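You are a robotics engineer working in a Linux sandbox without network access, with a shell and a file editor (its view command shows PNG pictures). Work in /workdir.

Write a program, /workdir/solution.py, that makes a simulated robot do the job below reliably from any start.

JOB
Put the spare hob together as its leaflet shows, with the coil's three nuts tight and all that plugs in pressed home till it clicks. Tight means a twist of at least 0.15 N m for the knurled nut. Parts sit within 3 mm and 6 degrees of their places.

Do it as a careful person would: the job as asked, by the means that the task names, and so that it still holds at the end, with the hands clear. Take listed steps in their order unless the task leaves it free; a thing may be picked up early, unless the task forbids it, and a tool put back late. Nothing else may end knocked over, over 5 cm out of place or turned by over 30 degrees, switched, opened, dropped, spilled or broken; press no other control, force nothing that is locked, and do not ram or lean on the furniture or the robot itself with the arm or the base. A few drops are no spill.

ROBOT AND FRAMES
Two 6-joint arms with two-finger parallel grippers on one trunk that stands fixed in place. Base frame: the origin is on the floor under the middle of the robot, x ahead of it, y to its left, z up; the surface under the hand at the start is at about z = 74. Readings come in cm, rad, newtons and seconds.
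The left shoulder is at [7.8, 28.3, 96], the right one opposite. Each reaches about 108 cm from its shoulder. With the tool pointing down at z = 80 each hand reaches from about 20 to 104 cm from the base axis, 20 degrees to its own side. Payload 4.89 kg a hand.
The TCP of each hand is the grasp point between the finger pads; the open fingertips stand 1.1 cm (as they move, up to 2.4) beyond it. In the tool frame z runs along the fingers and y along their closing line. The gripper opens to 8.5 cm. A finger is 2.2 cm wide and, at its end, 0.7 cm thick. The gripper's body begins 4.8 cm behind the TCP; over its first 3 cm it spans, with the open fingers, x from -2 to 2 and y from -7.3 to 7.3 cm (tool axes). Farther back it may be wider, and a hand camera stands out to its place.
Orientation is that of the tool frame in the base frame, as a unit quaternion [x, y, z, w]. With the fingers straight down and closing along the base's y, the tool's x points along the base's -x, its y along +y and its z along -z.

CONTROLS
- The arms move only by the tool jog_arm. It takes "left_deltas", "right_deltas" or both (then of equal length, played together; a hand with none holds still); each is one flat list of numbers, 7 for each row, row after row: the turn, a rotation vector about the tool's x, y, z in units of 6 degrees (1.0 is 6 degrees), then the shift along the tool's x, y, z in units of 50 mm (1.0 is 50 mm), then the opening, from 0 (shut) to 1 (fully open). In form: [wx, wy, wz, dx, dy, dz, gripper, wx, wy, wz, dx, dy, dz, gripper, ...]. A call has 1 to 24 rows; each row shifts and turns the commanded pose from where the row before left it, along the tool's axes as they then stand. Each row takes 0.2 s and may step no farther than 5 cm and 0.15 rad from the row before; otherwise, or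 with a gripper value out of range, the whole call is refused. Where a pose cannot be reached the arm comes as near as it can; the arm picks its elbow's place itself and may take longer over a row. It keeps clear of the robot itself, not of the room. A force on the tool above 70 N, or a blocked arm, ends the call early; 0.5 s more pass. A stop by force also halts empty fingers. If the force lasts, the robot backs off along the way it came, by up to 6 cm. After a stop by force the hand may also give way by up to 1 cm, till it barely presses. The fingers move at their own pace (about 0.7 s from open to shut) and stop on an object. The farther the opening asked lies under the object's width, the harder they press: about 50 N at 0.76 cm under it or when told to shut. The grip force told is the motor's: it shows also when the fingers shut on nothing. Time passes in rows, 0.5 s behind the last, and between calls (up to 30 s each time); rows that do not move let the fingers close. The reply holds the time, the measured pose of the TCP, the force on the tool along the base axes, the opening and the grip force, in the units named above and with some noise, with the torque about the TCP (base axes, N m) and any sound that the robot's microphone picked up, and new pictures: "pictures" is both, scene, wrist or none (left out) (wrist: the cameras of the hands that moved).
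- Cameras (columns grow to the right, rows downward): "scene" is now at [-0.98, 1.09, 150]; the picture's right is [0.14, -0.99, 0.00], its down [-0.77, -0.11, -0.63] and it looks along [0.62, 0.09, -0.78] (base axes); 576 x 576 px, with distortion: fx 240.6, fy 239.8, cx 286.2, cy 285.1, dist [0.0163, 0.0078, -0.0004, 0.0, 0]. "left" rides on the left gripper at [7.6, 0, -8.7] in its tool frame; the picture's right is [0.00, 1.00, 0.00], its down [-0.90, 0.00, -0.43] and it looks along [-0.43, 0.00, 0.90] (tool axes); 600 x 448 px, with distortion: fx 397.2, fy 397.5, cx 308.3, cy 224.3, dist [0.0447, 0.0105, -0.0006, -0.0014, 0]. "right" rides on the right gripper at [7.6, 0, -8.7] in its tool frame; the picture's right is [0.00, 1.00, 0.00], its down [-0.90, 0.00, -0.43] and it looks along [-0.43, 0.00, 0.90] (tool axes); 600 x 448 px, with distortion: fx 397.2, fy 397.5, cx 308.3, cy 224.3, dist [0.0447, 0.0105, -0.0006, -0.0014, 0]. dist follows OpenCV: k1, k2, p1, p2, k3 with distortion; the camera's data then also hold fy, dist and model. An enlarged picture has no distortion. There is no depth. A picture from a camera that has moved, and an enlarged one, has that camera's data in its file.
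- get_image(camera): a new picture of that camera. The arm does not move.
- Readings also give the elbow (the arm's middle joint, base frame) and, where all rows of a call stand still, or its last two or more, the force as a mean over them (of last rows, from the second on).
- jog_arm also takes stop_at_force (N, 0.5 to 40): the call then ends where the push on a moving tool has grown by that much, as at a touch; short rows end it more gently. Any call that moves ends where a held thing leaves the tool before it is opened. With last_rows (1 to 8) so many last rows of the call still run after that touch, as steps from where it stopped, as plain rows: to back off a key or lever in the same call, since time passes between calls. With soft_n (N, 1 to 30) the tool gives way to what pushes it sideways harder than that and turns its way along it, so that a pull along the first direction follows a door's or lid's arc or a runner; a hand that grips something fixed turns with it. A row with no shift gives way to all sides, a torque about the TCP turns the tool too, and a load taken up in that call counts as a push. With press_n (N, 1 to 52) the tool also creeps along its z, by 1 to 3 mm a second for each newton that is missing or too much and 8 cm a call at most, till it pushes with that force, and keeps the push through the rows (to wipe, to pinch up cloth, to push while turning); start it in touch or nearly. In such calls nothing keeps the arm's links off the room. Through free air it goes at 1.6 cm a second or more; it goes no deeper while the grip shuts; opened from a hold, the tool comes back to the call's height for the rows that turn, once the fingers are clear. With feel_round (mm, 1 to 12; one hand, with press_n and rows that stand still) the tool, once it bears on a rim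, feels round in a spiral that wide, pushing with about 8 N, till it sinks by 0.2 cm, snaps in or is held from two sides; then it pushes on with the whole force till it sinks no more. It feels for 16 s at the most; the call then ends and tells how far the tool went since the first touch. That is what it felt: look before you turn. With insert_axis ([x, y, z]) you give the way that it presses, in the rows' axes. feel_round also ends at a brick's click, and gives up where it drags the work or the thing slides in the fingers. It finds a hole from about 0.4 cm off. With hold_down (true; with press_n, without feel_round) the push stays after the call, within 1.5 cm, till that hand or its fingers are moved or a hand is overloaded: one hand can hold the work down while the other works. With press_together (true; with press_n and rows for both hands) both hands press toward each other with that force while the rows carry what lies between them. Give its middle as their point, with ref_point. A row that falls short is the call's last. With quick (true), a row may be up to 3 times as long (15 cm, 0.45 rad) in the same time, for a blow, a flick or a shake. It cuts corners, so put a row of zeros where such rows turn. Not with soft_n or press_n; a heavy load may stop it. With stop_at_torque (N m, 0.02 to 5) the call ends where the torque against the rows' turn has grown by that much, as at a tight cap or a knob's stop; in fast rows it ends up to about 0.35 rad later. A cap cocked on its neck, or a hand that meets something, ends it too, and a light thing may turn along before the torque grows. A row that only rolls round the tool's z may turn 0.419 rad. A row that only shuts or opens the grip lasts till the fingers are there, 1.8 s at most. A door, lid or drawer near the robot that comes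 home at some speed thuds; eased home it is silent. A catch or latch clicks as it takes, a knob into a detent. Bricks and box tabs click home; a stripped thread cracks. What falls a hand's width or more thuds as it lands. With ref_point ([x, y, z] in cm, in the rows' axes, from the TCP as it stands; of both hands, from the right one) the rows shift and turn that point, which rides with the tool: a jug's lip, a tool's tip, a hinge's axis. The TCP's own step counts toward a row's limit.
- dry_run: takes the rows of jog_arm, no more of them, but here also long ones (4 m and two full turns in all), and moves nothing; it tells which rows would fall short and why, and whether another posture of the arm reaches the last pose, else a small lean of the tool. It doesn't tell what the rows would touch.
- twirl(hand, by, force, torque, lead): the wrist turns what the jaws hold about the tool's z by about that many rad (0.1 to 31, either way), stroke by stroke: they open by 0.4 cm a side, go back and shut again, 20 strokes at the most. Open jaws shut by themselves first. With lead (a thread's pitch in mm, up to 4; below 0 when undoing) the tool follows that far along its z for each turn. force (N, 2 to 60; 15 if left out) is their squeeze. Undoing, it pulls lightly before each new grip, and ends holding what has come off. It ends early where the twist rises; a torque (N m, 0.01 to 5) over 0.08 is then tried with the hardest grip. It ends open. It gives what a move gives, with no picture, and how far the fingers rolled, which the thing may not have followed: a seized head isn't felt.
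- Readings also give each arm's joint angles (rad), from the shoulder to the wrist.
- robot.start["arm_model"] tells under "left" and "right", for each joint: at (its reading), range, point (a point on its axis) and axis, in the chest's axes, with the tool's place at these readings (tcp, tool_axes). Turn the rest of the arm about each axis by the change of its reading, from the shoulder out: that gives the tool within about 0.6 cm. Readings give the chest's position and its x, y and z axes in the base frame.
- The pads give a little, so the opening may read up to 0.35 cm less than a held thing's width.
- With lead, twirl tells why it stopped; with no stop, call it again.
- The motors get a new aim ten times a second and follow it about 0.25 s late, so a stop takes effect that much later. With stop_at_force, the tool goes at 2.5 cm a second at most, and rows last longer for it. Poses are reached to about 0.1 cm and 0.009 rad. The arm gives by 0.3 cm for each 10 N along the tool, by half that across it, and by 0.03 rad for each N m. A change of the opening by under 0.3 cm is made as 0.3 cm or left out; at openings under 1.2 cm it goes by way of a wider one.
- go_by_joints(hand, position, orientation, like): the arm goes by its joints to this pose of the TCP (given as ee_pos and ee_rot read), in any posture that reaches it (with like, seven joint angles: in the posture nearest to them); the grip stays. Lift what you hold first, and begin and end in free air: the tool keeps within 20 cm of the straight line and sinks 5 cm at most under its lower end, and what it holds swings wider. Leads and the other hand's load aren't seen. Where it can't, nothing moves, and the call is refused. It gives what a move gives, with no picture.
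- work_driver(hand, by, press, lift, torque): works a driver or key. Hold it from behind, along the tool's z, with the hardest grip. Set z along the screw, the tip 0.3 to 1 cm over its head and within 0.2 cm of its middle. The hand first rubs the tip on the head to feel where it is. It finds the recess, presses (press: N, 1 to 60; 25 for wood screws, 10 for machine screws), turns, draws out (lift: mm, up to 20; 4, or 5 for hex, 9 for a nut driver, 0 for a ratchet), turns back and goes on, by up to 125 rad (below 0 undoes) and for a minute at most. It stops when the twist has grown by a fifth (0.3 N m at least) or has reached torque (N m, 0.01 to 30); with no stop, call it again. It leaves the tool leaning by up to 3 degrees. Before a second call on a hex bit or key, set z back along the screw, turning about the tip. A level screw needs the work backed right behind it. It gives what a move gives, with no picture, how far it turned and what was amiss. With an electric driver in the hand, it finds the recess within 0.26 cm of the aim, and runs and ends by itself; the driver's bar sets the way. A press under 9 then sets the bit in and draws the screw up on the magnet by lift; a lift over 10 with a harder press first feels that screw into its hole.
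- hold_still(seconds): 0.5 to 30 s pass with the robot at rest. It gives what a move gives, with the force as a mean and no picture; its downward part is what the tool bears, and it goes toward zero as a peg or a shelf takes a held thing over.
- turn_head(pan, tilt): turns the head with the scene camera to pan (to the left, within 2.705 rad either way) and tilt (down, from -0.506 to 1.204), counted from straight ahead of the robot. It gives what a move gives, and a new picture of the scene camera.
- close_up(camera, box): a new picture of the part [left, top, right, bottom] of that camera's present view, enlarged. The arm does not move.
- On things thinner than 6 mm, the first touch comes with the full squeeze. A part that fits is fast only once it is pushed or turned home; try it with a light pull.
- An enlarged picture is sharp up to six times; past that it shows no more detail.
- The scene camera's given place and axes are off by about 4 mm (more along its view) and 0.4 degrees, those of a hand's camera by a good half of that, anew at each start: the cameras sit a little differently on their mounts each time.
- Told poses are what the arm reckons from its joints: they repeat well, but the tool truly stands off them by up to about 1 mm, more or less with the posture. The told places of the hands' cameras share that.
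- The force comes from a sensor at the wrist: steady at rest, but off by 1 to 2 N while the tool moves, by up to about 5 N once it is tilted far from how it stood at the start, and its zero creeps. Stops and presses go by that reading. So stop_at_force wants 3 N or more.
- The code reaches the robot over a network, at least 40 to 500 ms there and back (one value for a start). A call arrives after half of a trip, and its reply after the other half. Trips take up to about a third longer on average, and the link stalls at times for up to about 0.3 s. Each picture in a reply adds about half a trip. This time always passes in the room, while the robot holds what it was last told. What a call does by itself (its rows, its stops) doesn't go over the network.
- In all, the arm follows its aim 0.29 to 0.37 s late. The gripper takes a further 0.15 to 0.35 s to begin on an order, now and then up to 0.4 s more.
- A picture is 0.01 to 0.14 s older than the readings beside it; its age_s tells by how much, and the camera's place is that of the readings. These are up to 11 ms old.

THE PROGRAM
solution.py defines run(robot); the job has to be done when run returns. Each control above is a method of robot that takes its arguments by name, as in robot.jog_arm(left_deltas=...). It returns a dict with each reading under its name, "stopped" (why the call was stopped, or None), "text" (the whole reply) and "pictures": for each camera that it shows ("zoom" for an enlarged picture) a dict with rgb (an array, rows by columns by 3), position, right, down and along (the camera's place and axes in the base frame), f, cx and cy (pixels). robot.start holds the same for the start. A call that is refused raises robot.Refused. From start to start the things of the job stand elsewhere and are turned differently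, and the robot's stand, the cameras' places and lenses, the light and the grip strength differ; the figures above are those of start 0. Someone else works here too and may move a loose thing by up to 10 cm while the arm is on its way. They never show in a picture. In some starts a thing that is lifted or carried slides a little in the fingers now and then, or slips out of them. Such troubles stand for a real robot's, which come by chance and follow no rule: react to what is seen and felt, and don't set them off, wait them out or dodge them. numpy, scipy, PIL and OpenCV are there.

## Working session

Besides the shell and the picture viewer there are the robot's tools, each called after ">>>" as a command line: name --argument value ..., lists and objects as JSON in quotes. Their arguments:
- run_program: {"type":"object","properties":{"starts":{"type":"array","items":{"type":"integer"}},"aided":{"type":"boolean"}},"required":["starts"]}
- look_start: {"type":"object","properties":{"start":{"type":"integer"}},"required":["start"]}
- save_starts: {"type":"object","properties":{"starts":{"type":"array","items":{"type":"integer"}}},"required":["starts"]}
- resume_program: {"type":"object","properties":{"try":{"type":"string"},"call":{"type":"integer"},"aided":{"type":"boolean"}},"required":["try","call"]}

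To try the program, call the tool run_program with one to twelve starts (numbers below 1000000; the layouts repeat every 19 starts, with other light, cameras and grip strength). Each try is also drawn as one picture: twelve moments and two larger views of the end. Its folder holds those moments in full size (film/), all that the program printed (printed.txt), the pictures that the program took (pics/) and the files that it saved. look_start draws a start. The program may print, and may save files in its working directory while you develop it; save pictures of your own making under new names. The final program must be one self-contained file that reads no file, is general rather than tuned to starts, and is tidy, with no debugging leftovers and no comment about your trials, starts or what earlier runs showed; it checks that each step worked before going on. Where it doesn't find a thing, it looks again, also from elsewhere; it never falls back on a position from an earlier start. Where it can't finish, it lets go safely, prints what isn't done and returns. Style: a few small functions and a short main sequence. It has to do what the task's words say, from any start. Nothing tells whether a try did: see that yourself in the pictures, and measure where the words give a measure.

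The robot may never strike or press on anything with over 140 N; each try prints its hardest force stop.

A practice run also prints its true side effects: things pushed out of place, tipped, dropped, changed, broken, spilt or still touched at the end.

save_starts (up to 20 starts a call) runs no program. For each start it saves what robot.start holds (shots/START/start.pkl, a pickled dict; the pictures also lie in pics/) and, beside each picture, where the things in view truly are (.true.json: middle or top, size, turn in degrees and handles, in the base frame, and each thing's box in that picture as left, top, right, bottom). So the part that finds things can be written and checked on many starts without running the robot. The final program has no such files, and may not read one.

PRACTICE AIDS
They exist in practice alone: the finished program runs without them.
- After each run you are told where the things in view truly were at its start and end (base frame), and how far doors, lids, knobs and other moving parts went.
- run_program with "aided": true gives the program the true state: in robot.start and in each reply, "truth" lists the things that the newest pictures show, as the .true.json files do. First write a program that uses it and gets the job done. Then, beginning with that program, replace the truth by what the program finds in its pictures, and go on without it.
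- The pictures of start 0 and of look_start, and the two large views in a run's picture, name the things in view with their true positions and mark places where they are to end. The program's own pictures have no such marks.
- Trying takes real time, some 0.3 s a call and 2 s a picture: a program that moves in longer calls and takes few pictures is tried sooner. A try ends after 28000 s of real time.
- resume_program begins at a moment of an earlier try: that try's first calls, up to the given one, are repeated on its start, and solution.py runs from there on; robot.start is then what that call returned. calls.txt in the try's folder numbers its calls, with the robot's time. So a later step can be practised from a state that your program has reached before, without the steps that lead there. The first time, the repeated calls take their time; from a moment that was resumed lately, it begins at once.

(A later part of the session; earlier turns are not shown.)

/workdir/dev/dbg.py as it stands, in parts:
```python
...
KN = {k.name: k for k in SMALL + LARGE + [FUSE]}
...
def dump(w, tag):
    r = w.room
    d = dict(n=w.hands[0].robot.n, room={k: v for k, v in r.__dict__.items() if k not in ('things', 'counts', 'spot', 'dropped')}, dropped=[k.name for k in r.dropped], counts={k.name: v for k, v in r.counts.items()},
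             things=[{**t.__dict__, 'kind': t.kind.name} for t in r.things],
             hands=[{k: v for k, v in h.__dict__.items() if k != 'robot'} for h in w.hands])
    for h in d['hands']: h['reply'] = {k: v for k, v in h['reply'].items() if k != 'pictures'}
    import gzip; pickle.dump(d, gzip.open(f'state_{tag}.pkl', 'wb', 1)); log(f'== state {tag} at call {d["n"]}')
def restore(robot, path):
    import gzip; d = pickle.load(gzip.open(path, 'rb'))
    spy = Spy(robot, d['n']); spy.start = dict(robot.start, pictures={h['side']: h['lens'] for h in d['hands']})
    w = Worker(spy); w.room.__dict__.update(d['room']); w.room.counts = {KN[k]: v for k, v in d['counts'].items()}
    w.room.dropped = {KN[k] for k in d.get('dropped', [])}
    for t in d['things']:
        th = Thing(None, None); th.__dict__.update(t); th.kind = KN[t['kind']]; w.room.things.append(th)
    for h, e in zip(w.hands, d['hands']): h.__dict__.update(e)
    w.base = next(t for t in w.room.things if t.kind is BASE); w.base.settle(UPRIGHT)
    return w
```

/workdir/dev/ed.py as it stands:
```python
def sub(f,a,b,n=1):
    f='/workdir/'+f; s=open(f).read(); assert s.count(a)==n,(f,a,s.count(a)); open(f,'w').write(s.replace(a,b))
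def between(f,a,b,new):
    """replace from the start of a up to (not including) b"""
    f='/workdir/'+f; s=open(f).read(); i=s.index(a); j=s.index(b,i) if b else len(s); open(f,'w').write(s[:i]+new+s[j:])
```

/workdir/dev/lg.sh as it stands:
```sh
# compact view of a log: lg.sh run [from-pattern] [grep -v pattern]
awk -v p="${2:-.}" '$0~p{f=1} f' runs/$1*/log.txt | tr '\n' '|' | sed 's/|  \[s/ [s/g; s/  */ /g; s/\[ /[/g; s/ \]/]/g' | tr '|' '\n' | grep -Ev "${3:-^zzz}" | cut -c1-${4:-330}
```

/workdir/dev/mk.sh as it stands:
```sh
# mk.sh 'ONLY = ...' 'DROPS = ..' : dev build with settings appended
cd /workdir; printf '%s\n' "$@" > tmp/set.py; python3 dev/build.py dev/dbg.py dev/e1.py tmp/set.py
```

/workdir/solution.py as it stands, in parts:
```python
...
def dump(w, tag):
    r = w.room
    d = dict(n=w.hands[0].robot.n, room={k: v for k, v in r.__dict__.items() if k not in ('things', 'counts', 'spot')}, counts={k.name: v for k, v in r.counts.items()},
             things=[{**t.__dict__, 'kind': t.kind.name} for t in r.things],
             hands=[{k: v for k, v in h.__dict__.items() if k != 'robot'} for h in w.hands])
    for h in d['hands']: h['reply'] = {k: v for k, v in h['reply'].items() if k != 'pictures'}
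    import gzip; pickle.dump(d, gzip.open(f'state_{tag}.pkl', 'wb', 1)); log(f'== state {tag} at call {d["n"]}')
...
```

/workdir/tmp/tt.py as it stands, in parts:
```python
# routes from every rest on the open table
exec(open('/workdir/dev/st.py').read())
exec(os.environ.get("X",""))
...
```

>>> run_program --starts '[56,35,36,32,34]' --aided true

```text
start 56: the program ran to its end; ended at 368 s after 259 calls; force stops 0; side effects: none; picture: runs/022_start56/film.png
truly, at the start (base frame, cm): fan middle [81.5, -16.1, 74.7], turned -9.0 degrees; heat sink middle [71.4, -4.3, 75.2], turned 50.0 degrees; copper choke middle [74.4, -25.3, 74.7], turned 132.0 degrees; copper coil middle [94.9, -13.3, 74.9], turned -102.0 degrees; white spacer middle [61.6, -10.2, 75.4], turned 146.0 degrees; white spacer middle [63.4, -25.3, 75.4], turned -125.0 degrees; white spacer middle [93.5, -28.0, 75.4], turned -9.0 degrees; glass-topped cover middle [94.3, 39.3, 77.7], turned -5.0 degrees; black capacitor middle [81.9, -28.3, 74.8], turned 165.0 degrees; black capacitor middle [59.7, -4.4, 74.8], turned -76.0 degrees; blue relay middle [66.4, 19.5, 74.9], turned 163.0 degrees; yellow filter middle [75.7, -19.9, 74.6], turned -89.0 degrees; fuse middle [75.8, 47.8, 75.2], turned -90.0 degrees; control board middle [67.5, 40.9, 75.2], turned 86.0 degrees; knurled nut middle [65.5, 6.2, 74.7], turned -110.0 degrees; knurled nut middle [64.4, 13.0, 74.7], turned -32.0 degrees
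truly, at the end (base frame, cm): fan middle [81.5, -16.1, 74.7], turned -9.0 degrees; heat sink middle [71.4, -4.3, 75.2], turned 50.0 degrees; copper choke middle [74.4, -25.3, 74.7], turned 132.0 degrees; copper coil middle [94.9, -13.3, 74.9], turned -102.0 degrees; white spacer middle [61.6, -10.2, 75.4], turned 146.0 degrees; white spacer middle [63.4, -25.3, 75.4], turned -125.0 degrees; white spacer middle [93.5, -28.0, 75.4], turned -9.0 degrees; glass-topped cover middle [79.0, 11.2, 78.6], turned -90.0 degrees; black capacitor middle [81.9, -28.3, 74.8], turned 165.0 degrees; black capacitor middle [59.7, -4.4, 74.8], turned -76.0 degrees; blue relay middle [55.8, 7.9, 74.9], turned 179.0 degrees; yellow filter middle [75.7, -19.9, 74.6], turned -89.0 degrees; fuse middle [75.8, 47.8, 75.2], turned -90.0 degrees; control board middle [70.4, 11.2, 78.6], turned -90.0 degrees; knurled nut middle [65.5, 6.2, 74.7], turned -110.0 degrees; knurled nut middle [64.4, 13.0, 74.7], turned -32.0 degrees
Trying again: something slipped out of the left hand.
ALL DONE

start 35: the program crashed; ended at 514 s after 292 calls; force stops 0; side effects: none; picture: runs/022_start35/film.png
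truly, at the start (base frame, cm): fan middle [92.9, -18.1, 74.7], turned 28.0 degrees; heat sink middle [60.8, -12.6, 75.2], turned 175.0 degrees; copper choke middle [66.0, -6.6, 74.7], turned 151.0 degrees; copper coil middle [77.2, -9.1, 74.9], turned -92.0 degrees; white spacer middle [89.3, -27.0, 75.4], turned 178.0 degrees; white spacer middle [64.8, -21.3, 75.4], turned -93.0 degrees; white spacer middle [68.1, -35.5, 75.4], turned -149.0 degrees; glass-topped cover middle [70.2, 37.7, 77.7], turned 178.0 degrees; black capacitor middle [51.4, 21.5, 74.8], turned 59.0 degrees; black capacitor middle [52.6, -14.9, 74.8], turned -24.0 degrees; blue relay middle [83.4, 17.8, 74.9], turned 157.0 degrees; yellow filter middle [75.4, -21.2, 74.6], turned 3.0 degrees; fuse middle [55.8, 47.8, 75.2], turned -90.0 degrees; control board middle [45.9, 5.0, 75.2], turned -14.0 degrees; knurled nut middle [60.6, -23.5, 74.7], turned 40.0 degrees; knurled nut middle [70.2, -30.8, 74.7], turned -166.0 degrees
truly, at the end (base frame, cm): fan middle [92.9, -18.1, 74.7], turned 28.0 degrees; heat sink middle [75.8, 7.6, 76.3], turned 90.0 degrees; copper choke middle [66.0, -6.6, 74.7], turned 151.0 degrees; copper coil middle [77.2, -9.1, 74.9], turned -92.0 degrees; white spacer middle [89.3, -27.0, 75.4], turned 178.0 degrees; white spacer middle [64.8, -21.3, 75.4], turned -93.0 degrees; white spacer middle [68.1, -35.5, 75.4], turned -149.0 degrees; glass-topped cover middle [70.2, 37.7, 77.7], turned 178.0 degrees; black capacitor middle [51.4, 21.5, 74.8], turned 59.0 degrees; black capacitor middle [52.6, -14.9, 74.8], turned -24.0 degrees; blue relay middle [83.4, 17.8, 74.9], turned 157.0 degrees; yellow filter middle [75.4, -21.2, 74.6], turned 3.0 degrees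; fuse middle [55.8, 47.8, 75.2], turned -90.0 degrees; control board middle [45.9, 5.0, 75.2], turned -14.0 degrees; knurled nut middle [60.6, -23.5, 74.7], turned 40.0 degrees; knurled nut middle [70.2, -30.8, 74.7], turned -166.0 degrees
Trying again: test drop.
Trying again: the heat sink is not where it was.
Traceback (most recent call last):
  File "solution.py", line 1787, in run
    dump(w, i); log('real', round(_time.time() - t0), 'cpu', round(_time.process_time()))
    ~~~~^^^^^^
  File "solution.py", line 1734, in dump
    import gzip; pickle.dump(d, gzip.open(f'state_{tag}.pkl', 'wb', 1)); log(f'== state {tag} at call {d["n"]}')
                 ~~~~~~~~~~~^^^^^^^^^^^^^^^^^^^^^^^^^^^^^^^^^^^^^^^^^^^
_pickle.PicklingError: Can't pickle <class '<run_path>.Kind'>: import of module '<run_path>' failed

start 36: the program crashed; ended at 354 s after 237 calls; force stops 0; side effects: none; picture: runs/022_start36/film.png
truly, at the start (base frame, cm): fan middle [98.1, -7.1, 74.7], turned 84.0 degrees; heat sink middle [52.7, -7.7, 75.2], turned 100.0 degrees; copper choke middle [47.1, 20.1, 74.7], turned 19.0 degrees; copper coil middle [83.6, 6.1, 74.9], turned -91.0 degrees; white spacer middle [62.6, 8.6, 75.4], turned 1.0 degrees; white spacer middle [72.3, 14.4, 75.4], turned -141.0 degrees; white spacer middle [59.0, 7.4, 75.4], turned -57.0 degrees; glass-topped cover middle [78.5, 57.7, 77.7], turned -172.0 degrees; black capacitor middle [65.7, 1.0, 74.8], turned -178.0 degrees; black capacitor middle [77.6, -6.8, 74.8], turned 94.0 degrees; blue relay middle [63.5, -4.0, 74.9], turned -52.0 degrees; yellow filter middle [61.3, -12.7, 74.6], turned -155.0 degrees; fuse middle [60.8, 62.8, 75.2], turned -90.0 degrees; control board middle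 [47.4, 49.7, 75.2], turned 68.0 degrees; knurled nut middle [73.1, -11.8, 74.7], turned 7.0 degrees; knurled nut middle [58.1, 1.3, 74.7], turned -12.0 degrees
truly, at the end (base frame, cm): fan middle [98.1, -7.1, 74.7], turned 84.0 degrees; heat sink middle [72.8, 17.4, 76.5], turned 81.0 degrees; copper choke middle [47.1, 20.1, 74.7], turned 19.0 degrees; copper coil middle [83.6, 6.1, 74.9], turned -91.0 degrees; white spacer middle [62.6, 8.6, 75.4], turned 1.0 degrees; white spacer middle [72.3, 14.3, 75.4], turned -141.0 degrees; white spacer middle [59.0, 7.4, 75.4], turned -57.0 degrees; glass-topped cover middle [78.5, 57.7, 77.7], turned -172.0 degrees; black capacitor middle [65.7, 1.0, 74.8], turned -178.0 degrees; black capacitor middle [77.6, -6.8, 74.8], turned 94.0 degrees; blue relay middle [63.5, -4.0, 74.9], turned -52.0 degrees; yellow filter middle [61.3, -12.7, 74.6], turned -155.0 degrees; fuse middle [60.8, 62.8, 75.2], turned -90.0 degrees; control board middle [47.4, 49.7, 75.2], turned 68.0 degrees; knurled nut middle [73.1, -11.8, 74.7], turned 7.0 degrees; knurled nut middle [58.1, 1.3, 74.7], turned -12.0 degrees
Trying again: test drop.
GAVE UP 1 the hands cannot get the heat sink to its place
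Traceback (most recent call last):
  File "solution.py", line 1789, in run
    w.install(step)
    ~~~~~~~~~^^^^^^
  File "solution.py", line 1683, in install
    move = plan(self.room, self.hands, thing, goals, True)
  File "solution.py", line 1181, in plan
    raise Trouble(f"the hands cannot get the {thing.kind.name} to its place")
<run_path>.Trouble: the hands cannot get the heat sink to its place

During handling of the above exception, another exception occurred:

Traceback (most recent call last):
  File "solution.py", line 1791, in run
    except Trouble as e: print('GAVE UP', i, e); log('GAVE UP', i, e); dump(w, 'end')
                                                                       ~~~~^^^^^^^^^^
  File "solution.py", line 1734, in dump
    import gzip; pickle.dump(d, gzip.open(f'state_{tag}.pkl', 'wb', 1)); log(f'== state {tag} at call {d["n"]}')
                 ~~~~~~~~~~~^^^^^^^^^^^^^^^^^^^^^^^^^^^^^^^^^^^^^^^^^^^
_pickle.PicklingError: Can't pickle <class '<run_path>.Kind'>: import of module '<run_path>' failed

start 32: the program crashed; ended at 505 s after 358 calls; force stops 0; side effects: none; picture: runs/022_start32/film.png
truly, at the start (base frame, cm): fan middle [88.2, -25.7, 74.7], turned -103.0 degrees; heat sink middle [56.0, -23.6, 75.2], turned -33.0 degrees; copper choke middle [52.1, -9.6, 74.7], turned 160.0 degrees; copper coil middle [87.0, -10.4, 74.9], turned -100.0 degrees; white spacer middle [60.6, 12.0, 75.4], turned 37.0 degrees; white spacer middle [54.2, 0.0, 75.4], turned -68.0 degrees; white spacer middle [60.7, -2.8, 75.4], turned -166.0 degrees; glass-topped cover middle [81.4, 42.6, 77.7], turned -20.0 degrees; black capacitor middle [60.5, 19.1, 74.8], turned -53.0 degrees; black capacitor middle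 [74.1, -23.5, 74.8], turned 81.0 degrees; blue relay middle [67.4, -31.6, 74.9], turned -10.0 degrees; yellow filter middle [75.2, -5.3, 74.6], turned -84.0 degrees; fuse middle [65.8, 47.8, 75.2], turned -90.0 degrees; control board middle [48.9, 30.4, 75.2], turned -163.0 degrees; knurled nut middle [68.1, -4.0, 74.7], turned -171.0 degrees; knurled nut middle [93.9, 10.6, 74.7], turned -177.0 degrees
truly, at the end (base frame, cm): fan middle [88.2, -25.7, 74.7], turned -103.0 degrees; heat sink middle [85.8, 7.7, 76.3], turned -90.0 degrees; copper choke middle [52.1, -9.6, 74.7], turned 160.0 degrees; copper coil middle [87.0, -10.4, 74.9], turned -100.0 degrees; white spacer middle [60.6, 12.0, 75.4], turned 37.0 degrees; white spacer middle [54.2, 0.0, 75.4], turned -68.0 degrees; white spacer middle [60.7, -2.8, 75.4], turned -166.0 degrees; glass-topped cover middle [81.4, 42.6, 77.7], turned -20.0 degrees; black capacitor middle [60.5, 19.1, 74.8], turned -53.0 degrees; black capacitor middle [74.1, -23.5, 74.8], turned 81.0 degrees; blue relay middle [67.4, -31.6, 74.9], turned -10.0 degrees; yellow filter middle [75.2, -5.3, 74.6], turned -84.0 degrees; fuse middle [65.8, 47.8, 75.2], turned -90.0 degrees; control board middle [48.9, 30.4, 75.2], turned -163.0 degrees; knurled nut middle [68.1, -4.0, 74.7], turned -171.0 degrees; knurled nut middle [70.8, -18.4, 74.7], turned -31.0 degrees
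Trying again: test drop.
Trying again: the heat sink is not where it was.
Trying again: the heat sink does not go on.
Trying again: the heat sink does not go on.
Trying again: something slipped out of the left hand.
Trying again: something slipped out of the left hand.
Traceback (most recent call last):
  File "solution.py", line 1787, in run
    dump(w, i); log('real', round(_time.time() - t0), 'cpu', round(_time.process_time()))
    ~~~~^^^^^^
  File "solution.py", line 1734, in dump
    import gzip; pickle.dump(d, gzip.open(f'state_{tag}.pkl', 'wb', 1)); log(f'== state {tag} at call {d["n"]}')
                 ~~~~~~~~~~~^^^^^^^^^^^^^^^^^^^^^^^^^^^^^^^^^^^^^^^^^^^
_pickle.PicklingError: Can't pickle <class '<run_path>.Kind'>: import of module '<run_path>' failed

start 34: the program crashed; ended at 244 s after 207 calls; force stops 0; side effects: none; picture: runs/022_start34/film.png
truly, at the start (base frame, cm): fan middle [79.0, -8.1, 74.7], turned 80.0 degrees; heat sink middle [79.3, 2.6, 75.2], turned -83.0 degrees; copper choke middle [70.7, -11.7, 74.7], turned -108.0 degrees; copper coil middle [94.5, -3.2, 74.9], turned -87.0 degrees; white spacer middle [64.9, 15.4, 75.4], turned 60.0 degrees; white spacer middle [61.8, -10.8, 75.4], turned 138.0 degrees; glass-topped cover middle [86.0, 48.7, 77.7], turned -91.0 degrees; black capacitor middle [55.2, 5.0, 74.8], turned 122.0 degrees; black capacitor middle [77.8, -23.1, 74.8], turned 13.0 degrees; blue relay middle [74.0, 33.3, 74.9], turned 72.0 degrees; yellow filter middle [64.4, -16.0, 74.6], turned -73.0 degrees; fuse middle [70.8, 52.8, 75.2], turned -90.0 degrees; control board middle [55.5, 50.6, 75.2], turned 136.0 degrees; knurled nut middle [67.2, -21.5, 74.7], turned -110.0 degrees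; knurled nut middle [83.2, -14.8, 74.7], turned -118.0 degrees; hob knob middle [66.1, -1.1, 74.9], turned 144.0 degrees
truly, at the end (base frame, cm): fan middle [79.0, -8.1, 74.7], turned 80.0 degrees; heat sink middle [90.0, 12.8, 76.3], turned -90.0 degrees; copper choke middle [70.7, -11.7, 74.7], turned -108.0 degrees; copper coil middle [94.5, -3.2, 74.9], turned -87.0 degrees; white spacer middle [64.9, 15.4, 75.4], turned 60.0 degrees; white spacer middle [61.8, -10.8, 75.4], turned 138.0 degrees; white spacer middle [96.4, -32.7, 75.4], turned -122.0 degrees; glass-topped cover middle [86.0, 48.7, 77.7], turned -91.0 degrees; black capacitor middle [55.2, 5.0, 74.8], turned 122.0 degrees; black capacitor middle [77.8, -23.1, 74.8], turned 13.0 degrees; blue relay middle [74.0, 33.3, 74.9], turned 72.0 degrees; yellow filter middle [64.4, -16.0, 74.6], turned -73.0 degrees; fuse middle [70.8, 52.8, 75.2], turned -90.0 degrees; control board middle [55.5, 50.6, 75.2], turned 136.0 degrees; knurled nut middle [67.2, -21.5, 74.7], turned -110.0 degrees; hob knob middle [66.1, -1.1, 74.9], turned 144.0 degrees
Trying again: test drop.
Traceback (most recent call last):
  File "solution.py", line 1787, in run
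    dump(w, i); log('real', round(_time.time() - t0), 'cpu', round(_time.process_time()))
    ~~~~^^^^^^
  File "solution.py", line 1734, in dump
    import gzip; pickle.dump(d, gzip.open(f'state_{tag}.pkl', 'wb', 1)); log(f'== state {tag} at call {d["n"]}')
                 ~~~~~~~~~~~^^^^^^^^^^^^^^^^^^^^^^^^^^^^^^^^^^^^^^^^^^^
_pickle.PicklingError: Can't pickle <class '<run_path>.Kind'>: import of module '<run_path>' failed
```

```bash
cd /workdir && cat > tmp/e.py <<'EOF'
import sys; sys.path.insert(0,'/workdir/dev')
from ed import *
sub('dev/dbg.py',"('things', 'counts', 'spot')},","('things', 'counts', 'spot', 'dropped')}, dropped=[k.name for k in r.dropped],")
sub('dev/dbg.py',"    for t in d['things']:\n","    w.room.dropped = {KN[k] for k in d.get('dropped', [])}\n    for t in d['things']:\n")
EOF
python3 tmp/e.py; bash dev/lg.sh 022_start56 "state 17" "^(real|base|aim|lowered|depth|held|gripped|HUNT|TRUTH|spotted)" 150 | head -40; for r in 35 36 32; do echo == $r; bash dev/lg.sh 022_start$r "TROUBLE" "^(real|base|aim|gripped|depth)" 200 | head -24; done
```

```text
== state 17 at call 192
MOVE left cover 0 0 [94.33 39.64 80.65] [94.1 37.25]
sight cover 0.54 [0.12 -0.13] 0.41 [s010]
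DRAG 85.02 84.61 [13.1 0. 8.06] [-1.4, 1.9, 0.7]
0 [95.43 50.91 82.2] [0.04 0.05 0.14] [-0.35 0.26 0.12] [-0.6, 4.2, 4.0] [-0.09, -0.08, -0.11] 8.51 [-0.079, 1.216, 0.0, 0.644, 1.997, 2.253, 1.351]
3 [95.3 50.38 82.21] [-0.03 0.09 0.15] [0.33 -0.1 0.19] [-1.2, 5.3, 6.0] [-0.2, -0.03, -0.17] 8.51 [-0.07, 1.213, 0.0, 0.66, 2.009, 2.264, 1.36]
MOVE left cover 0 0.60 [94.13 37.36 80.65] [88. 38.]
sight cover 0.87 [0.02 0.36] -0.10 [s011]
grip 0.06 2.20 2.25 56.40
DRAG 84.69 135.00 [10.2 0. 8.87] [-0.9, -0.2, -1.7]
0 [92.93 47.97 83.13] [-0.01 0.01 -0.04] [-0.05 -0.25 -0.29] [-0.5, 0.0, -1.8] [-0.29, -0.06, -0.12] 2.16 [-0.138, 1.105, 0.0, 0.705, 1.85, 1.881, -0.
3 [90.76 47.86 83.2] [-0.03 -0.02 0.03] [0.24 0.02 -0.23] [-0.6, 0.4, -1.6] [-0.29, -0.11, -0.17] 2.11 [-0.138, 1.061, 0.0, 0.778, 1.834, 1.888, 0.017
 #215 jog_arm stopped in row 3 (left hand): the held thing left the tool; the commanded pose is now the measured one
TROUBLE something slipped out of the left hand [88.77 47.64 83.64]
MOVE left cover 0 0.60 [91.37 38.57 80.65] [92. 38.]
sight cover 0.81 [0.02 0.04] -0.27 [s012]
grip -0.02 2.20 2.25 56.70
DRAG 106.48 120.00 [10.2 7. 8.87] [0.5, -0.4, -2.1]
0 [81.22 44.94 83.2] [-0.02 0.03 0.03] [0.02 -0.25 -0.27] [-0.2, 0.3, -1.5] [-0.34, -0.09, -0.15] 2.16 [-0.122, 0.845, 0.0, 1.18, 1.939, 1.871, 0.291]
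3 [80.83 43.29 83.15] [-0.01 -0.04 -0.02] [-0.02 0.05 0.05] [-0.6, 0.0, -1.6] [-0.27, -0.09, -0.19] 2.16 [-0.105, 0.855, 0.0, 1.145, 1.868, 1.857, 0.4
MOVE left cover 2 0.60 [92. 37.94 80.65] [78.95 11.29]
sight cover 0.80 [0.06 -0.06] -0.19 [s013]
grip 0.07 2.00 2.00 45.20
seated False -0.02
review 0.73 [-0.03 -0.04] -0.16 [s018]
== state 19 at call 258
== 35
TROUBLE test drop [69.33 13.17 83.42] [s003] [s004] [s005]
novel [(57.0, 13.3, 1.35), (66.6, 19.4, 1.12), (71.1, 11.6, 2.22), (74.0, 7.9, 1.13)]
HUNT heat sink [71.15 11.61 75.15] 2.74
TRUTH {('heat sink', 71.3, 12.8, 76.8, 90.0, 70)}
spotted [(0.5, 71.5, 13.5, 76.3, -1.0), (0.56, 70.7, 12.8, 76.7, -0.0), (0.55, 70.7, 12.7, 76.5, -0.1), (0.52, 70.8, 13.0, 77.1, -0.1)]
best 0.56 [70.73 12.75 76.75] -0.04 [s006] [s007] [s008] [s009] [s010] [s011]
TRUTH {('heat sink', 71.3, 12.8, 76.8, 90.0, 70)}
HUNTED 71 [(70.7, 12.8, 76.7, [-0.0, 1.0, -0.0], 0.9)]
MOVE left heat sink 1 0.60 [70.73 12.75 76.75] [38.8 20.]
sight heat sink 0.54 [-0.08 -0.01] -0.38 [s012]
rival 0.44 -1.00 -0.04
TROUBLE the heat sink is not where it was [70.08 12.89 83.3] [s013] [s014] [s015]
novel [(57.0, 13.4, 1.35), (66.6, 19.3, 1.13), (71.1, 11.6, 2.17), (74.0, 7.9, 1.05)]
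HUNT heat sink [71.15 11.61 75.15] 2.74
TRUTH {('heat sink', 71.3, 12.8, 76.8, 90.0, 70)}
spotted [(0.49, 71.5, 13.5, 76.3, -1.0), (0.56, 71.2, 12.9, 76.9, 0.3), (0.55, 70.7, 12.7, 76.9, -0.0), (0.53, 71.7, 13.4, 76.2, -0.9)]
best 0.56 [71.19 12.91 76.86] 0.26 [s016] [s017] [s018] [s019] [s020] [s021]
TRUTH {('heat sink', 71.3, 12.8, 76.8, 90.0, 70)}
HUNTED 73 [(71.2, 12.9, 76.9, [0.0, 1.0, 0.3], 0.9)]
MOVE left heat sink 1 0.35 [71.19 12.91 76.86] [40. 20.]
sight heat sink 0.77 [-0.02 -0.01] -0.24 [s022]
rival 0.58 -1.00 0.26
grip -0.01 6.01 6.00 60.60
put 0.41 [1.7, 2.6, 1.2]
== 36
TROUBLE test drop [72.61 18.13 83.4] [s003] [s004] [s005]
novel [(62.0, 28.4, 1.29), (71.7, 34.4, 1.16), (73.4, 19.9, 1.38), (79.0, 22.9, 1.15)]
HUNT heat sink [73.43 19.91 75.15] 2.74
TRUTH {('heat sink', 72.8, 17.4, 76.5, 81.0, 27)}
spotted [(0.47, 72.9, 17.4, 76.3, -1.0), (0.59, 72.8, 18.2, 75.0, -0.9), (0.48, 73.0, 18.4, 75.0, -0.9), (0.46, 73.0, 17.7, 75.1, -1.0)]
best 0.59 [72.85 18.21 74.97] -0.93 [s006] [s007] [s008] [s009] [s010] [s011]
TRUTH {('heat sink', 72.8, 17.4, 76.5, 81.0, 27)}
HUNTED 95 [(72.8, 18.2, 75.0, [0.4, -0.1, -0.9], 0.9)]
GAVE UP 1 the hands cannot get the heat sink to its place
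== 32
TROUBLE test drop [56.13 -23.7 83.56]
TRUTH {('heat sink', 55.1, -23.2, 75.2, -35.0, 0)}
HUNTED 3 [(55.0, -23.2, 75.2, [0.0, 0.0, 1.0], 0.79)]
MOVE left heat sink 2 0.60 [54.97 -23.16 75.2] [85.7 7.51]
sight heat sink 0.03 [1.31 1.19] 13.49 [s003]
rival 0.00 1.00 1.00
TROUBLE the heat sink is not where it was [54.99 -23.16 82.44]
MOVE left heat sink 2 0.60 [57.92 -13.97 75.2] [85.7 7.51]
sight heat sink 0.86 [0.08 -0.06] -0.08 [s004]
rival 0.86 1.00 1.00
grip 0.03 2.81 2.80 41.40
held 0.49 0.73 [0.45 0. -0.5] [-0. 1.63 -0.] [s006]
lowered 1.36 [0.5, 0.0, 0.5] True
 #189 jog_arm the left tool went since the first touch: [0.06, -0.21, -0.88] / stopped in row 2 (left hand): it sank and bears again, or is held from two sides; the commanded pose is now the measured 
felt [0.04 -0.23 0.46]
lowered 0.49 [-0.1, 0.2, 0.3] True
held 0.52 0.35 [0.09 0. -0.18] [0. 3.21 0.] [s008]
lowered 1.53 [-0.3, -0.2, 0.0] True
 #201 jog_arm the left tool went since the first touch: [0.06, -0.29, -0.88] / stopped in row 2 (left hand): it sank and bears again, or is held from two sides; the commanded pose is now the measured 
felt [0.12 -0.32 0.65]
lowered 0.67 [-0.4, 0.4, 0.7] True
held 0.56 0.24 [0.09 0. -0.1] [-0. 2.27 -0.] [s010]
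lowered 1.49 [-0.1, 0.0, 0.9] True
 #211 jog_arm the left tool went since the first touch: [0.01, -0.29, -0.85] / stopped in row 2 (left hand): it sank and bears again, or is held from two sides; the commanded pose is now the measured 
```

```bash
cd /workdir && wc -l src/*.py dev/*.py && cat src/10_geometry.py src/20_vision.py
```

```text
   203 src/10_geometry.py
   171 src/20_vision.py
   164 src/30_hand.py
   200 src/35_kinds.py
   294 src/40_room.py
   168 src/50_plan.py
   493 src/60_work.py
    49 dev/base0.py
     7 dev/build.py
    14 dev/cam0.py
    51 dev/dbg.py
    50 dev/e1.py
     5 dev/ed.py
    24 dev/hunts.py
    16 dev/kin0.py
    42 dev/meas.py
    15 dev/mont.py
    50 dev/off.py
     8 dev/st.py
    14 dev/stat.py
    29 dev/sweep.py
    11 dev/t_map.py
    45 dev/t_plan.py
    22 dev/t_room.py
    10 dev/t_show.py
    17 dev/t_tint.py
    25 dev/t_travel.py
  2197 total
import collections
import contextlib
import copy
import functools
import itertools
import re

import cv2
import numpy as np
from scipy.optimize import least_squares
from scipy.spatial import cKDTree
from scipy.spatial.transform import Rotation

# Lengths are in cm and angles in degrees. A pose is a 4 x 4 matrix.
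X, Y, Z = np.eye(3)
CUBE = np.array([[i, j, k] for i in (-1, 1) for j in (-1, 1) for k in (-1, 1)])


class Trouble(Exception):
    """A step did not work."""


class Slip(Trouble):
    """A held thing has left the fingers."""


# ---------------------------------------------------------------- poses

def shift(x=0.0, y=0.0, z=0.0):
    pose = np.eye(4)
    pose[:3, 3] = x, y, z
    return pose


def turn(vector):
    pose = np.eye(4)
    pose[:3, :3] = Rotation.from_rotvec(np.radians(vector)).as_matrix()
    return pose


def turn_of(pose):
    return np.degrees(Rotation.from_matrix(pose[:3, :3]).as_rotvec())


def flat(x, y, z, yaw=0.0):
    return shift(x, y, z) @ turn(Z * yaw)


def tilt_of(pose):
    """How far a pose's z axis is from the vertical, up or down."""
    return np.degrees(np.arccos(min(abs(pose[2, 2]), 1)))


def yaw_of(pose):
    """Heading of a pose, taken from its y axis."""
    return np.degrees(np.arctan2(-pose[0, 1], pose[1, 1]))


def nudged(pose, step):
    """The pose shifted by step[:3] and turned about its origin by step[3:], in outer axes."""
    return shift(*(pose[:3, 3] + step[:3])) @ turn(step[3:]) @ shift(*-pose[:3, 3]) @ pose


def alike(one, other):
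    return norm(one[:3, 3] - other[:3, 3]) < 0.6 and abs(one[:3, :3] - other[:3, :3]).max() < 0.1


def apply(pose, points):
    return np.asarray(points, float) @ pose[:3, :3].T + pose[:3, 3]


def wrapped(angle, period=360.0):
    return (angle + period / 2) % period - period / 2


inv = np.linalg.inv
norm = np.linalg.norm


# ---------------------------------------------------------------- shapes

def box(x, y, bottom, top, length, width):
    """A solid: the axis it is round about (none), its middle and its half sizes."""
    return None, np.array([x, y, (bottom + top) / 2]), np.array([length, width, top - bottom]) / 2


def rod(x, y, bottom, top, diameter):
    return 2, np.array([x, y, (bottom + top) / 2]), np.array([diameter, diameter, top - bottom]) / 2


def lying_rod(x, z, length, diameter):
    return 0, np.array([x, 0, z]), np.array([length, diameter, diameter]) / 2


def ends_of(solid, pitch):
    """Points and tangents round both end faces of a solid."""
    axis, middle, half = solid
    roll = 0 if axis is None else axis + 1
    a, b, c = np.roll(half, -roll)
    rims = np.vstack([rectangle(0, 0, z, 2 * a, 2 * b, pitch) if axis is None else circle(0, 0, z, 2 * a, pitch)
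                      for z in (-c, c)])
    return np.c_[np.roll(rims[:, :3], roll, 1) + middle, np.roll(rims[:, 3:], roll, 1)]


def segment(a, b, pitch):
    """Points and tangents along a straight edge, without its ends."""
    count = max(2, round(norm(b - a) / pitch))
    points = a + (b - a) * ((np.arange(count) + 0.5) / count)[:, None]
    return np.c_[points, np.tile((b - a) / norm(b - a), (count, 1))]


def circle(x, y, z, diameter, pitch=0.1):
    angle = np.linspace(0, 2 * np.pi, max(12, round(np.pi * diameter / pitch)), endpoint=False)
    c, s = np.cos(angle), np.sin(angle)
    return np.c_[x + c * diameter / 2, y + s * diameter / 2, z + 0 * c, -s, c, 0 * c]


def rectangle(x, y, z, length, width, pitch=0.2):
    corners = np.array([[1, 1, 0], [-1, 1, 0], [-1, -1, 0], [1, -1, 0]]) * [length / 2, width / 2, 0] + [x, y, z]
    return np.vstack([segment(corners[i - 1], corners[i], pitch) for i in range(4)])


def skin(solids, pitch):
    """Points all over the surfaces of some solids."""
    points = []
    for axis, middle, half in solids:
        grid = np.stack(np.meshgrid(*(np.linspace(-1, 1, int(2 * size / pitch) + 2) for size in half)), -1)
        grid = grid[abs(grid).max(3) == 1]
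        if axis is not None:
            across = grid * (1 - np.eye(3)[axis])
            grid += across * (abs(across).max(1) / (norm(across, axis=1) + 1e-9) - 1)[:, None]
        points.append(middle + grid * half)
    return np.vstack(points)


def blocked(points, eye, solids):
    """Which points have a solid between them and the eye."""
    way = eye - points + 1e-9
    hit = np.zeros(len(points), bool)
    for axis, middle, half in solids:
        start, half = points - middle, half - 0.015
        one, other = (-half - start) / way, (half - start) / way
        near, far = np.minimum(one, other).max(1), np.maximum(one, other).min(1)
        if axis is not None:
            cross = 1 - np.eye(3)[axis]
            a, b, c = way ** 2 @ cross, (way * start) @ cross, start ** 2 @ cross - half[axis - 1] ** 2
            root = np.sqrt(np.maximum(b * b - a * c, 0))
            near, far = np.maximum(near, (-b - root) / a), np.minimum(far, (-b + root) / a)
        hit |= (near < far) & (far > 0)
    return hit


class Shape:
    """Boxes and rods, with further edges (marks) and thin bright lines drawn on them.

    The plain solids hide what is behind them, but their own edges are not looked for.
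    """

    def __init__(self, solids=(), marks=(), lines=(), plain=(), pitch=0.12):
        self.solids, self.pitch = list(solids) + list(plain), pitch
        self.rods = [solid for solid in solids if solid[0] is not None]
        self.lines = np.vstack([np.zeros((0, 6)), *lines])
        uprights = [segment(middle + half * [i, j, -1], middle + half * [i, j, 1], pitch)
                    for axis, middle, half in solids if axis is None for i in (-1, 1) for j in (-1, 1)]
        self.edges = np.vstack([*marks, *(ends_of(solid, pitch) for solid in solids), *uprights])
        self.hulls = [apply(shift(*middle), half * CUBE) if axis is None else ends_of((axis, middle, half), 1.0)[:, :3]
                      for axis, middle, half in self.solids]
        self.middle = (self.edges[:, :3].min(0) + self.edges[:, :3].max(0)) / 2
        self.radius = norm(self.edges[:, :3] - self.middle, axis=1).max()

    def skin(self):
        return skin(self.solids, 0.6 + self.radius / 40)

    def outline(self, eye):
        """Points, tangents and is-a-line flags of the edges that an eye (in the shape's axes) sees."""
        edges = [self.lines, self.edges]
        for axis, middle, half in self.rods:
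            along, radius = np.eye(3)[axis], half[axis - 1]
            away = (eye - middle) * (1 - along)
            share = radius / max(norm(away), 1e-6)
            for side in (-1, 1) if share < 0.8 else ():
                rim = middle + share * (share * away + side * np.sqrt(1 - share ** 2) * np.cross(along, away))
                edges.append(segment(rim - half * along, rim + half * along, self.pitch))
        edges = np.vstack(edges)
        seen = ~blocked(edges[:, :3], eye, self.solids)
        return edges[seen, :3], edges[seen, 3:], (np.arange(len(edges)) < len(self.lines))[seen]


class Group:
    """Shapes in fixed poses that hide one another. It serves as one shape, of the size of the first."""

    def __init__(self, members):
        self.members = members
        self.middle, self.radius = members[0][1].middle, members[0][1].radius

    def outline(self, eye):
        parts = [(pose, *shape.outline(apply(inv(pose), eye))) for pose, shape in self.members]
        edges = np.vstack([np.c_[apply(pose, points), tangents @ pose[:3, :3].T, is_line]
                           for pose, points, tangents, is_line in parts])
        for pose, shape in self.members:
            edges = edges[~blocked(apply(inv(pose), edges[:, :3]), apply(inv(pose), eye), shape.solids)]
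        return edges[:, :3], edges[:, 3:6], edges[:, 6] > 0


# ---------------------------------------------------------------- fitting shapes to pictures

class View:
    """An undistorted picture, its camera's pose and the solids that stand in its way."""

    def __init__(self, picture, mount=np.eye(4), screens=()):
        axes = np.array([picture["right"], picture["down"], picture["along"]]).T
        self.told = shift(*picture["position"])
        self.told[:3, :3] = Rotation.from_matrix(axes).as_matrix()
        self.pose = self.told @ mount
        self.f, self.centre = picture["f"], np.array([picture["cx"], picture["cy"]])
        self.rgb = picture["rgb"].astype(np.float32)
        self.size = np.array(self.rgb.shape[1::-1])
        self.screens = list(screens)
        self.blurs = {}

    @property
    def eye(self):
        return self.pose[:3, 3]

    def within(self, frame):
        """The same view in the axes of another frame."""
        other = copy.copy(self)
        other.pose = inv(frame) @ self.pose
        other.screens = [(inv(frame) @ pose, solids) for pose, solids in self.screens]
        return other

    def project(self, points):
        local = apply(inv(self.pose), points)
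        return self.centre + self.f * local[..., :2] / np.maximum(local[..., 2:], 1e-3)

    def ground(self, pixels, z):
        """Where the rays through these pixels meet the level z."""
        flat_rays = (np.asarray(pixels, float) - self.centre) / self.f
        rays = np.concatenate([flat_rays, np.ones_like(flat_rays[..., :1])], -1) @ self.pose[:3, :3].T
        return self.eye + rays * (z - self.eye[2]) / rays[..., 2:]

    def scale(self, point):
        """Pixels per cm at a point."""
        return self.f / max(apply(inv(self.pose), point)[2], 1.0)

    def shows(self, points, margin=3):
        pixels = self.project(points)
        seen = ((pixels > margin) & (pixels < self.size - 1 - margin)).all(1)
        for pose, solids in self.screens:
            seen &= ~blocked(apply(inv(pose), points), apply(inv(pose), self.eye), solids)
        return seen

    def tones(self, blur):
        """The picture on a scale that weighs dark and light edges alike."""
        blur = round(2 ** (round(2 * np.log2(blur)) / 2), 2)
        if blur not in self.blurs:
            self.blurs[blur] = cv2.GaussianBlur(np.log(self.rgb + 0.25 * np.median(self.rgb) + 5), (0, 0), blur)
        return self.blurs[blur]

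    def outline(self, shape, pose):
        """The visible edge points of a shape, with their pixels, normals there and line flags."""
        points, tangents, is_line = shape.outline(apply(inv(pose), self.eye))
        seen = self.shows(apply(pose, points))
        points, tangents, is_line = points[seen], tangents[seen], is_line[seen]
        pixels = self.project(apply(pose, points))
        along = self.project(apply(pose, points + 0.01 * tangents)) - pixels
        return points, pixels, along[:, ::-1] * [-1, 1] / (norm(along, axis=1)[:, None] + 1e-9), is_line


def sample(image, pixels):
    pixels = pixels.astype(np.float32)
    return cv2.remap(image, pixels[..., 0], pixels[..., 1], cv2.INTER_LINEAR, borderMode=cv2.BORDER_REPLICATE)


def match(view, shape, pose, reach):
    """For each visible edge point: the nearby edge in the picture, its normal and its strength (0 to 1)."""
    points, pixels, normals, is_line = view.outline(shape, pose)
    if len(points) == 0:
        return points, pixels, normals, np.zeros(0)
    scale = view.scale(apply(pose, points.mean(0)))
    step = max(reach * scale / 8, 0.5)
    offsets = np.arange(-10, 11) * step
    blur = max(0.7 * step, 0.8, 0.012 * scale)
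    spots = pixels[:, None] + normals[:, None] * offsets[:, None]
    along = (normals[:, ::-1] * [-1, 1])[:, None] * 1.5 * blur
    tones = sum(sample(view.tones(blur), spots + side * along) for side in (-1, 0, 1)) / 3
    response = norm(tones[:, 2:] - tones[:, :-2], axis=2) * blur / step
    if is_line.any():
        wide = max(blur, 0.035 * scale)
        across = normals[is_line, None] * 2 * wide
        mid, left, right = (sample(view.tones(wide), spots[is_line, 1:-1] + side * across).sum(2) for side in (0, -1, 1))
        response[is_line] = np.maximum(2 * mid - left - right - 0.5 * abs(left - right), 0) / 3
    peaks = (response[:, 1:-1] >= response[:, :-2]) & (response[:, 1:-1] > response[:, 2:])
    worth = peaks * np.sqrt(response[:, 1:-1]) * np.exp(-0.5 * (np.arange(-8, 9) / 6) ** 2)
    best, rows = worth.argmax(1) + 1, np.arange(len(points))
    before, top, after = (response[rows, best + k] for k in (-1, 0, 1))
    fine = np.clip(0.5 * (before - after) / np.minimum(before - 2 * top + after, -1e-9), -0.5, 0.5)
    strength = np.clip((top - 0.02) / 0.1, 0, 1) * (worth.max(1) > 0)
    return points, pixels + normals * ((best - 9 + fine) * step)[:, None], normals, strength


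def misfit(view, pose, found):
    """How far (cm) each matched edge lies from where the pose puts it."""
    points, pixels, normals, _ = found
    placed = apply(pose, points)
    return ((view.project(placed) - pixels) * normals).sum(1) / view.scale(placed.mean(0))


def score_of(found):
    return found[1]


ON_TABLE = np.array([3, 3, 0, 0, 0, 30.0])


def fit(views, shape, pose, slack=ON_TABLE, reaches=(0.4, 0.3, 0.2, 0.12, 0.07, 0.05)):
    """Refine a pose on the edges in some views. Slack says how far each of its six values may be off.

    Returns the pose and the share of the shape's edges that was found in place.
    """
    free, moved = np.flatnonzero(slack), np.zeros(6)
    for reach in reaches:
        matches = [(view, match(view, shape, nudged(pose, moved), reach)) for view in views]
        matches = [(view, found) for view, found in matches if len(found[0]) > 8]
        if not matches:
            return pose, 0.0
        strength = np.concatenate([found[3] for _, found in matches])

        def errors(step):
            return np.concatenate([misfit(view, nudged(pose, step), found) for view, found in matches])

        for _ in range(3):
            error = errors(moved)
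            slopes = np.array([errors(moved + 0.01 * np.eye(6)[k]) - error for k in free]).T / 0.01
            weighted = slopes.T * strength / (1 + (3 * error / reach) ** 2) ** 2 / 0.06 ** 2
            prior = 1 / slack[free] ** 2
            moved[free] -= np.linalg.solve(weighted @ slopes + np.diag(prior), weighted @ error + prior * moved[free])
    near = max(0.04, 1.0 / min(view.scale(pose[:3, 3]) for view, _ in matches))
    return nudged(pose, moved), float(np.mean(strength * np.exp(-0.5 * (errors(moved) / near) ** 2)))


def edge_maps(view, grids, step):
    """For eight directions, how clearly a picture shows an edge at each point of some level grids."""
    tones = view.tones(max(0.8, 0.7 * step * view.scale(grids.mean((0, 1, 2)))))
    slopes = np.stack(np.gradient([sample(tones, view.project(grid)) for grid in grids], axis=(1, 2)), -1)
    across = np.array([norm(slopes @ np.float32([np.cos(a), np.sin(a)]), axis=3) for a in np.arange(8) * np.pi / 8])
    return np.clip((across - np.roll(across, 4, 0)) / 0.08, 0, 1) ** 0.7


def search(views, shape, poses, radius, step=0.12, lifts=(0,)):
    """Slide each pose by up to radius in x and y, and by the lifts, to where its edges lie best on the pictures'.

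    Returns these poses with their scores, the best first.
    """
    centre, span = apply(poses[0], shape.middle), int(radius / step)
    margin, wide = int(1.3 * shape.radius / step) + 8, 2 * span + 1
    axis = np.arange(-span - margin, span + margin + 1) * step
    grids = np.stack(np.broadcast_arrays(axis[:, None], axis, np.reshape(lifts, (-1, 1, 1))), -1) + centre
    maps, found = [edge_maps(view, grids, step) for view in views], []
    for pose in poses:
        votes, count = np.zeros((len(lifts), wide, wide), np.float32), 0
        for view, evidence in zip(views, maps):
            _, pixels, normals, _ = view.outline(shape, pose)
            pixels, normals = (part[::len(part) * len(views) // 200 + 1] for part in (pixels, normals))
            spots = view.ground(pixels, centre[2])
            along = view.ground(pixels + normals[:, ::-1] * [1, -1], centre[2]) - spots
            facing = np.round(np.arctan2(along[:, 0], -along[:, 1]) * 8 / np.pi).astype(int) % 8
            for k, (i, j) in zip(facing, np.clip(np.round((spots - centre)[:, :2] / step).astype(int) + margin, 0, 2 * margin)):
                votes += evidence[k, :, i:i + wide, j:j + wide]
            count += len(spots)
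        level, i, j = np.unravel_index(votes.argmax(), votes.shape)
        found.append((shift((i - span) * step, (j - span) * step, lifts[level]) @ pose, votes.max() / count if count > 8 else 0))
    return sorted(found, key=score_of, reverse=True)
```

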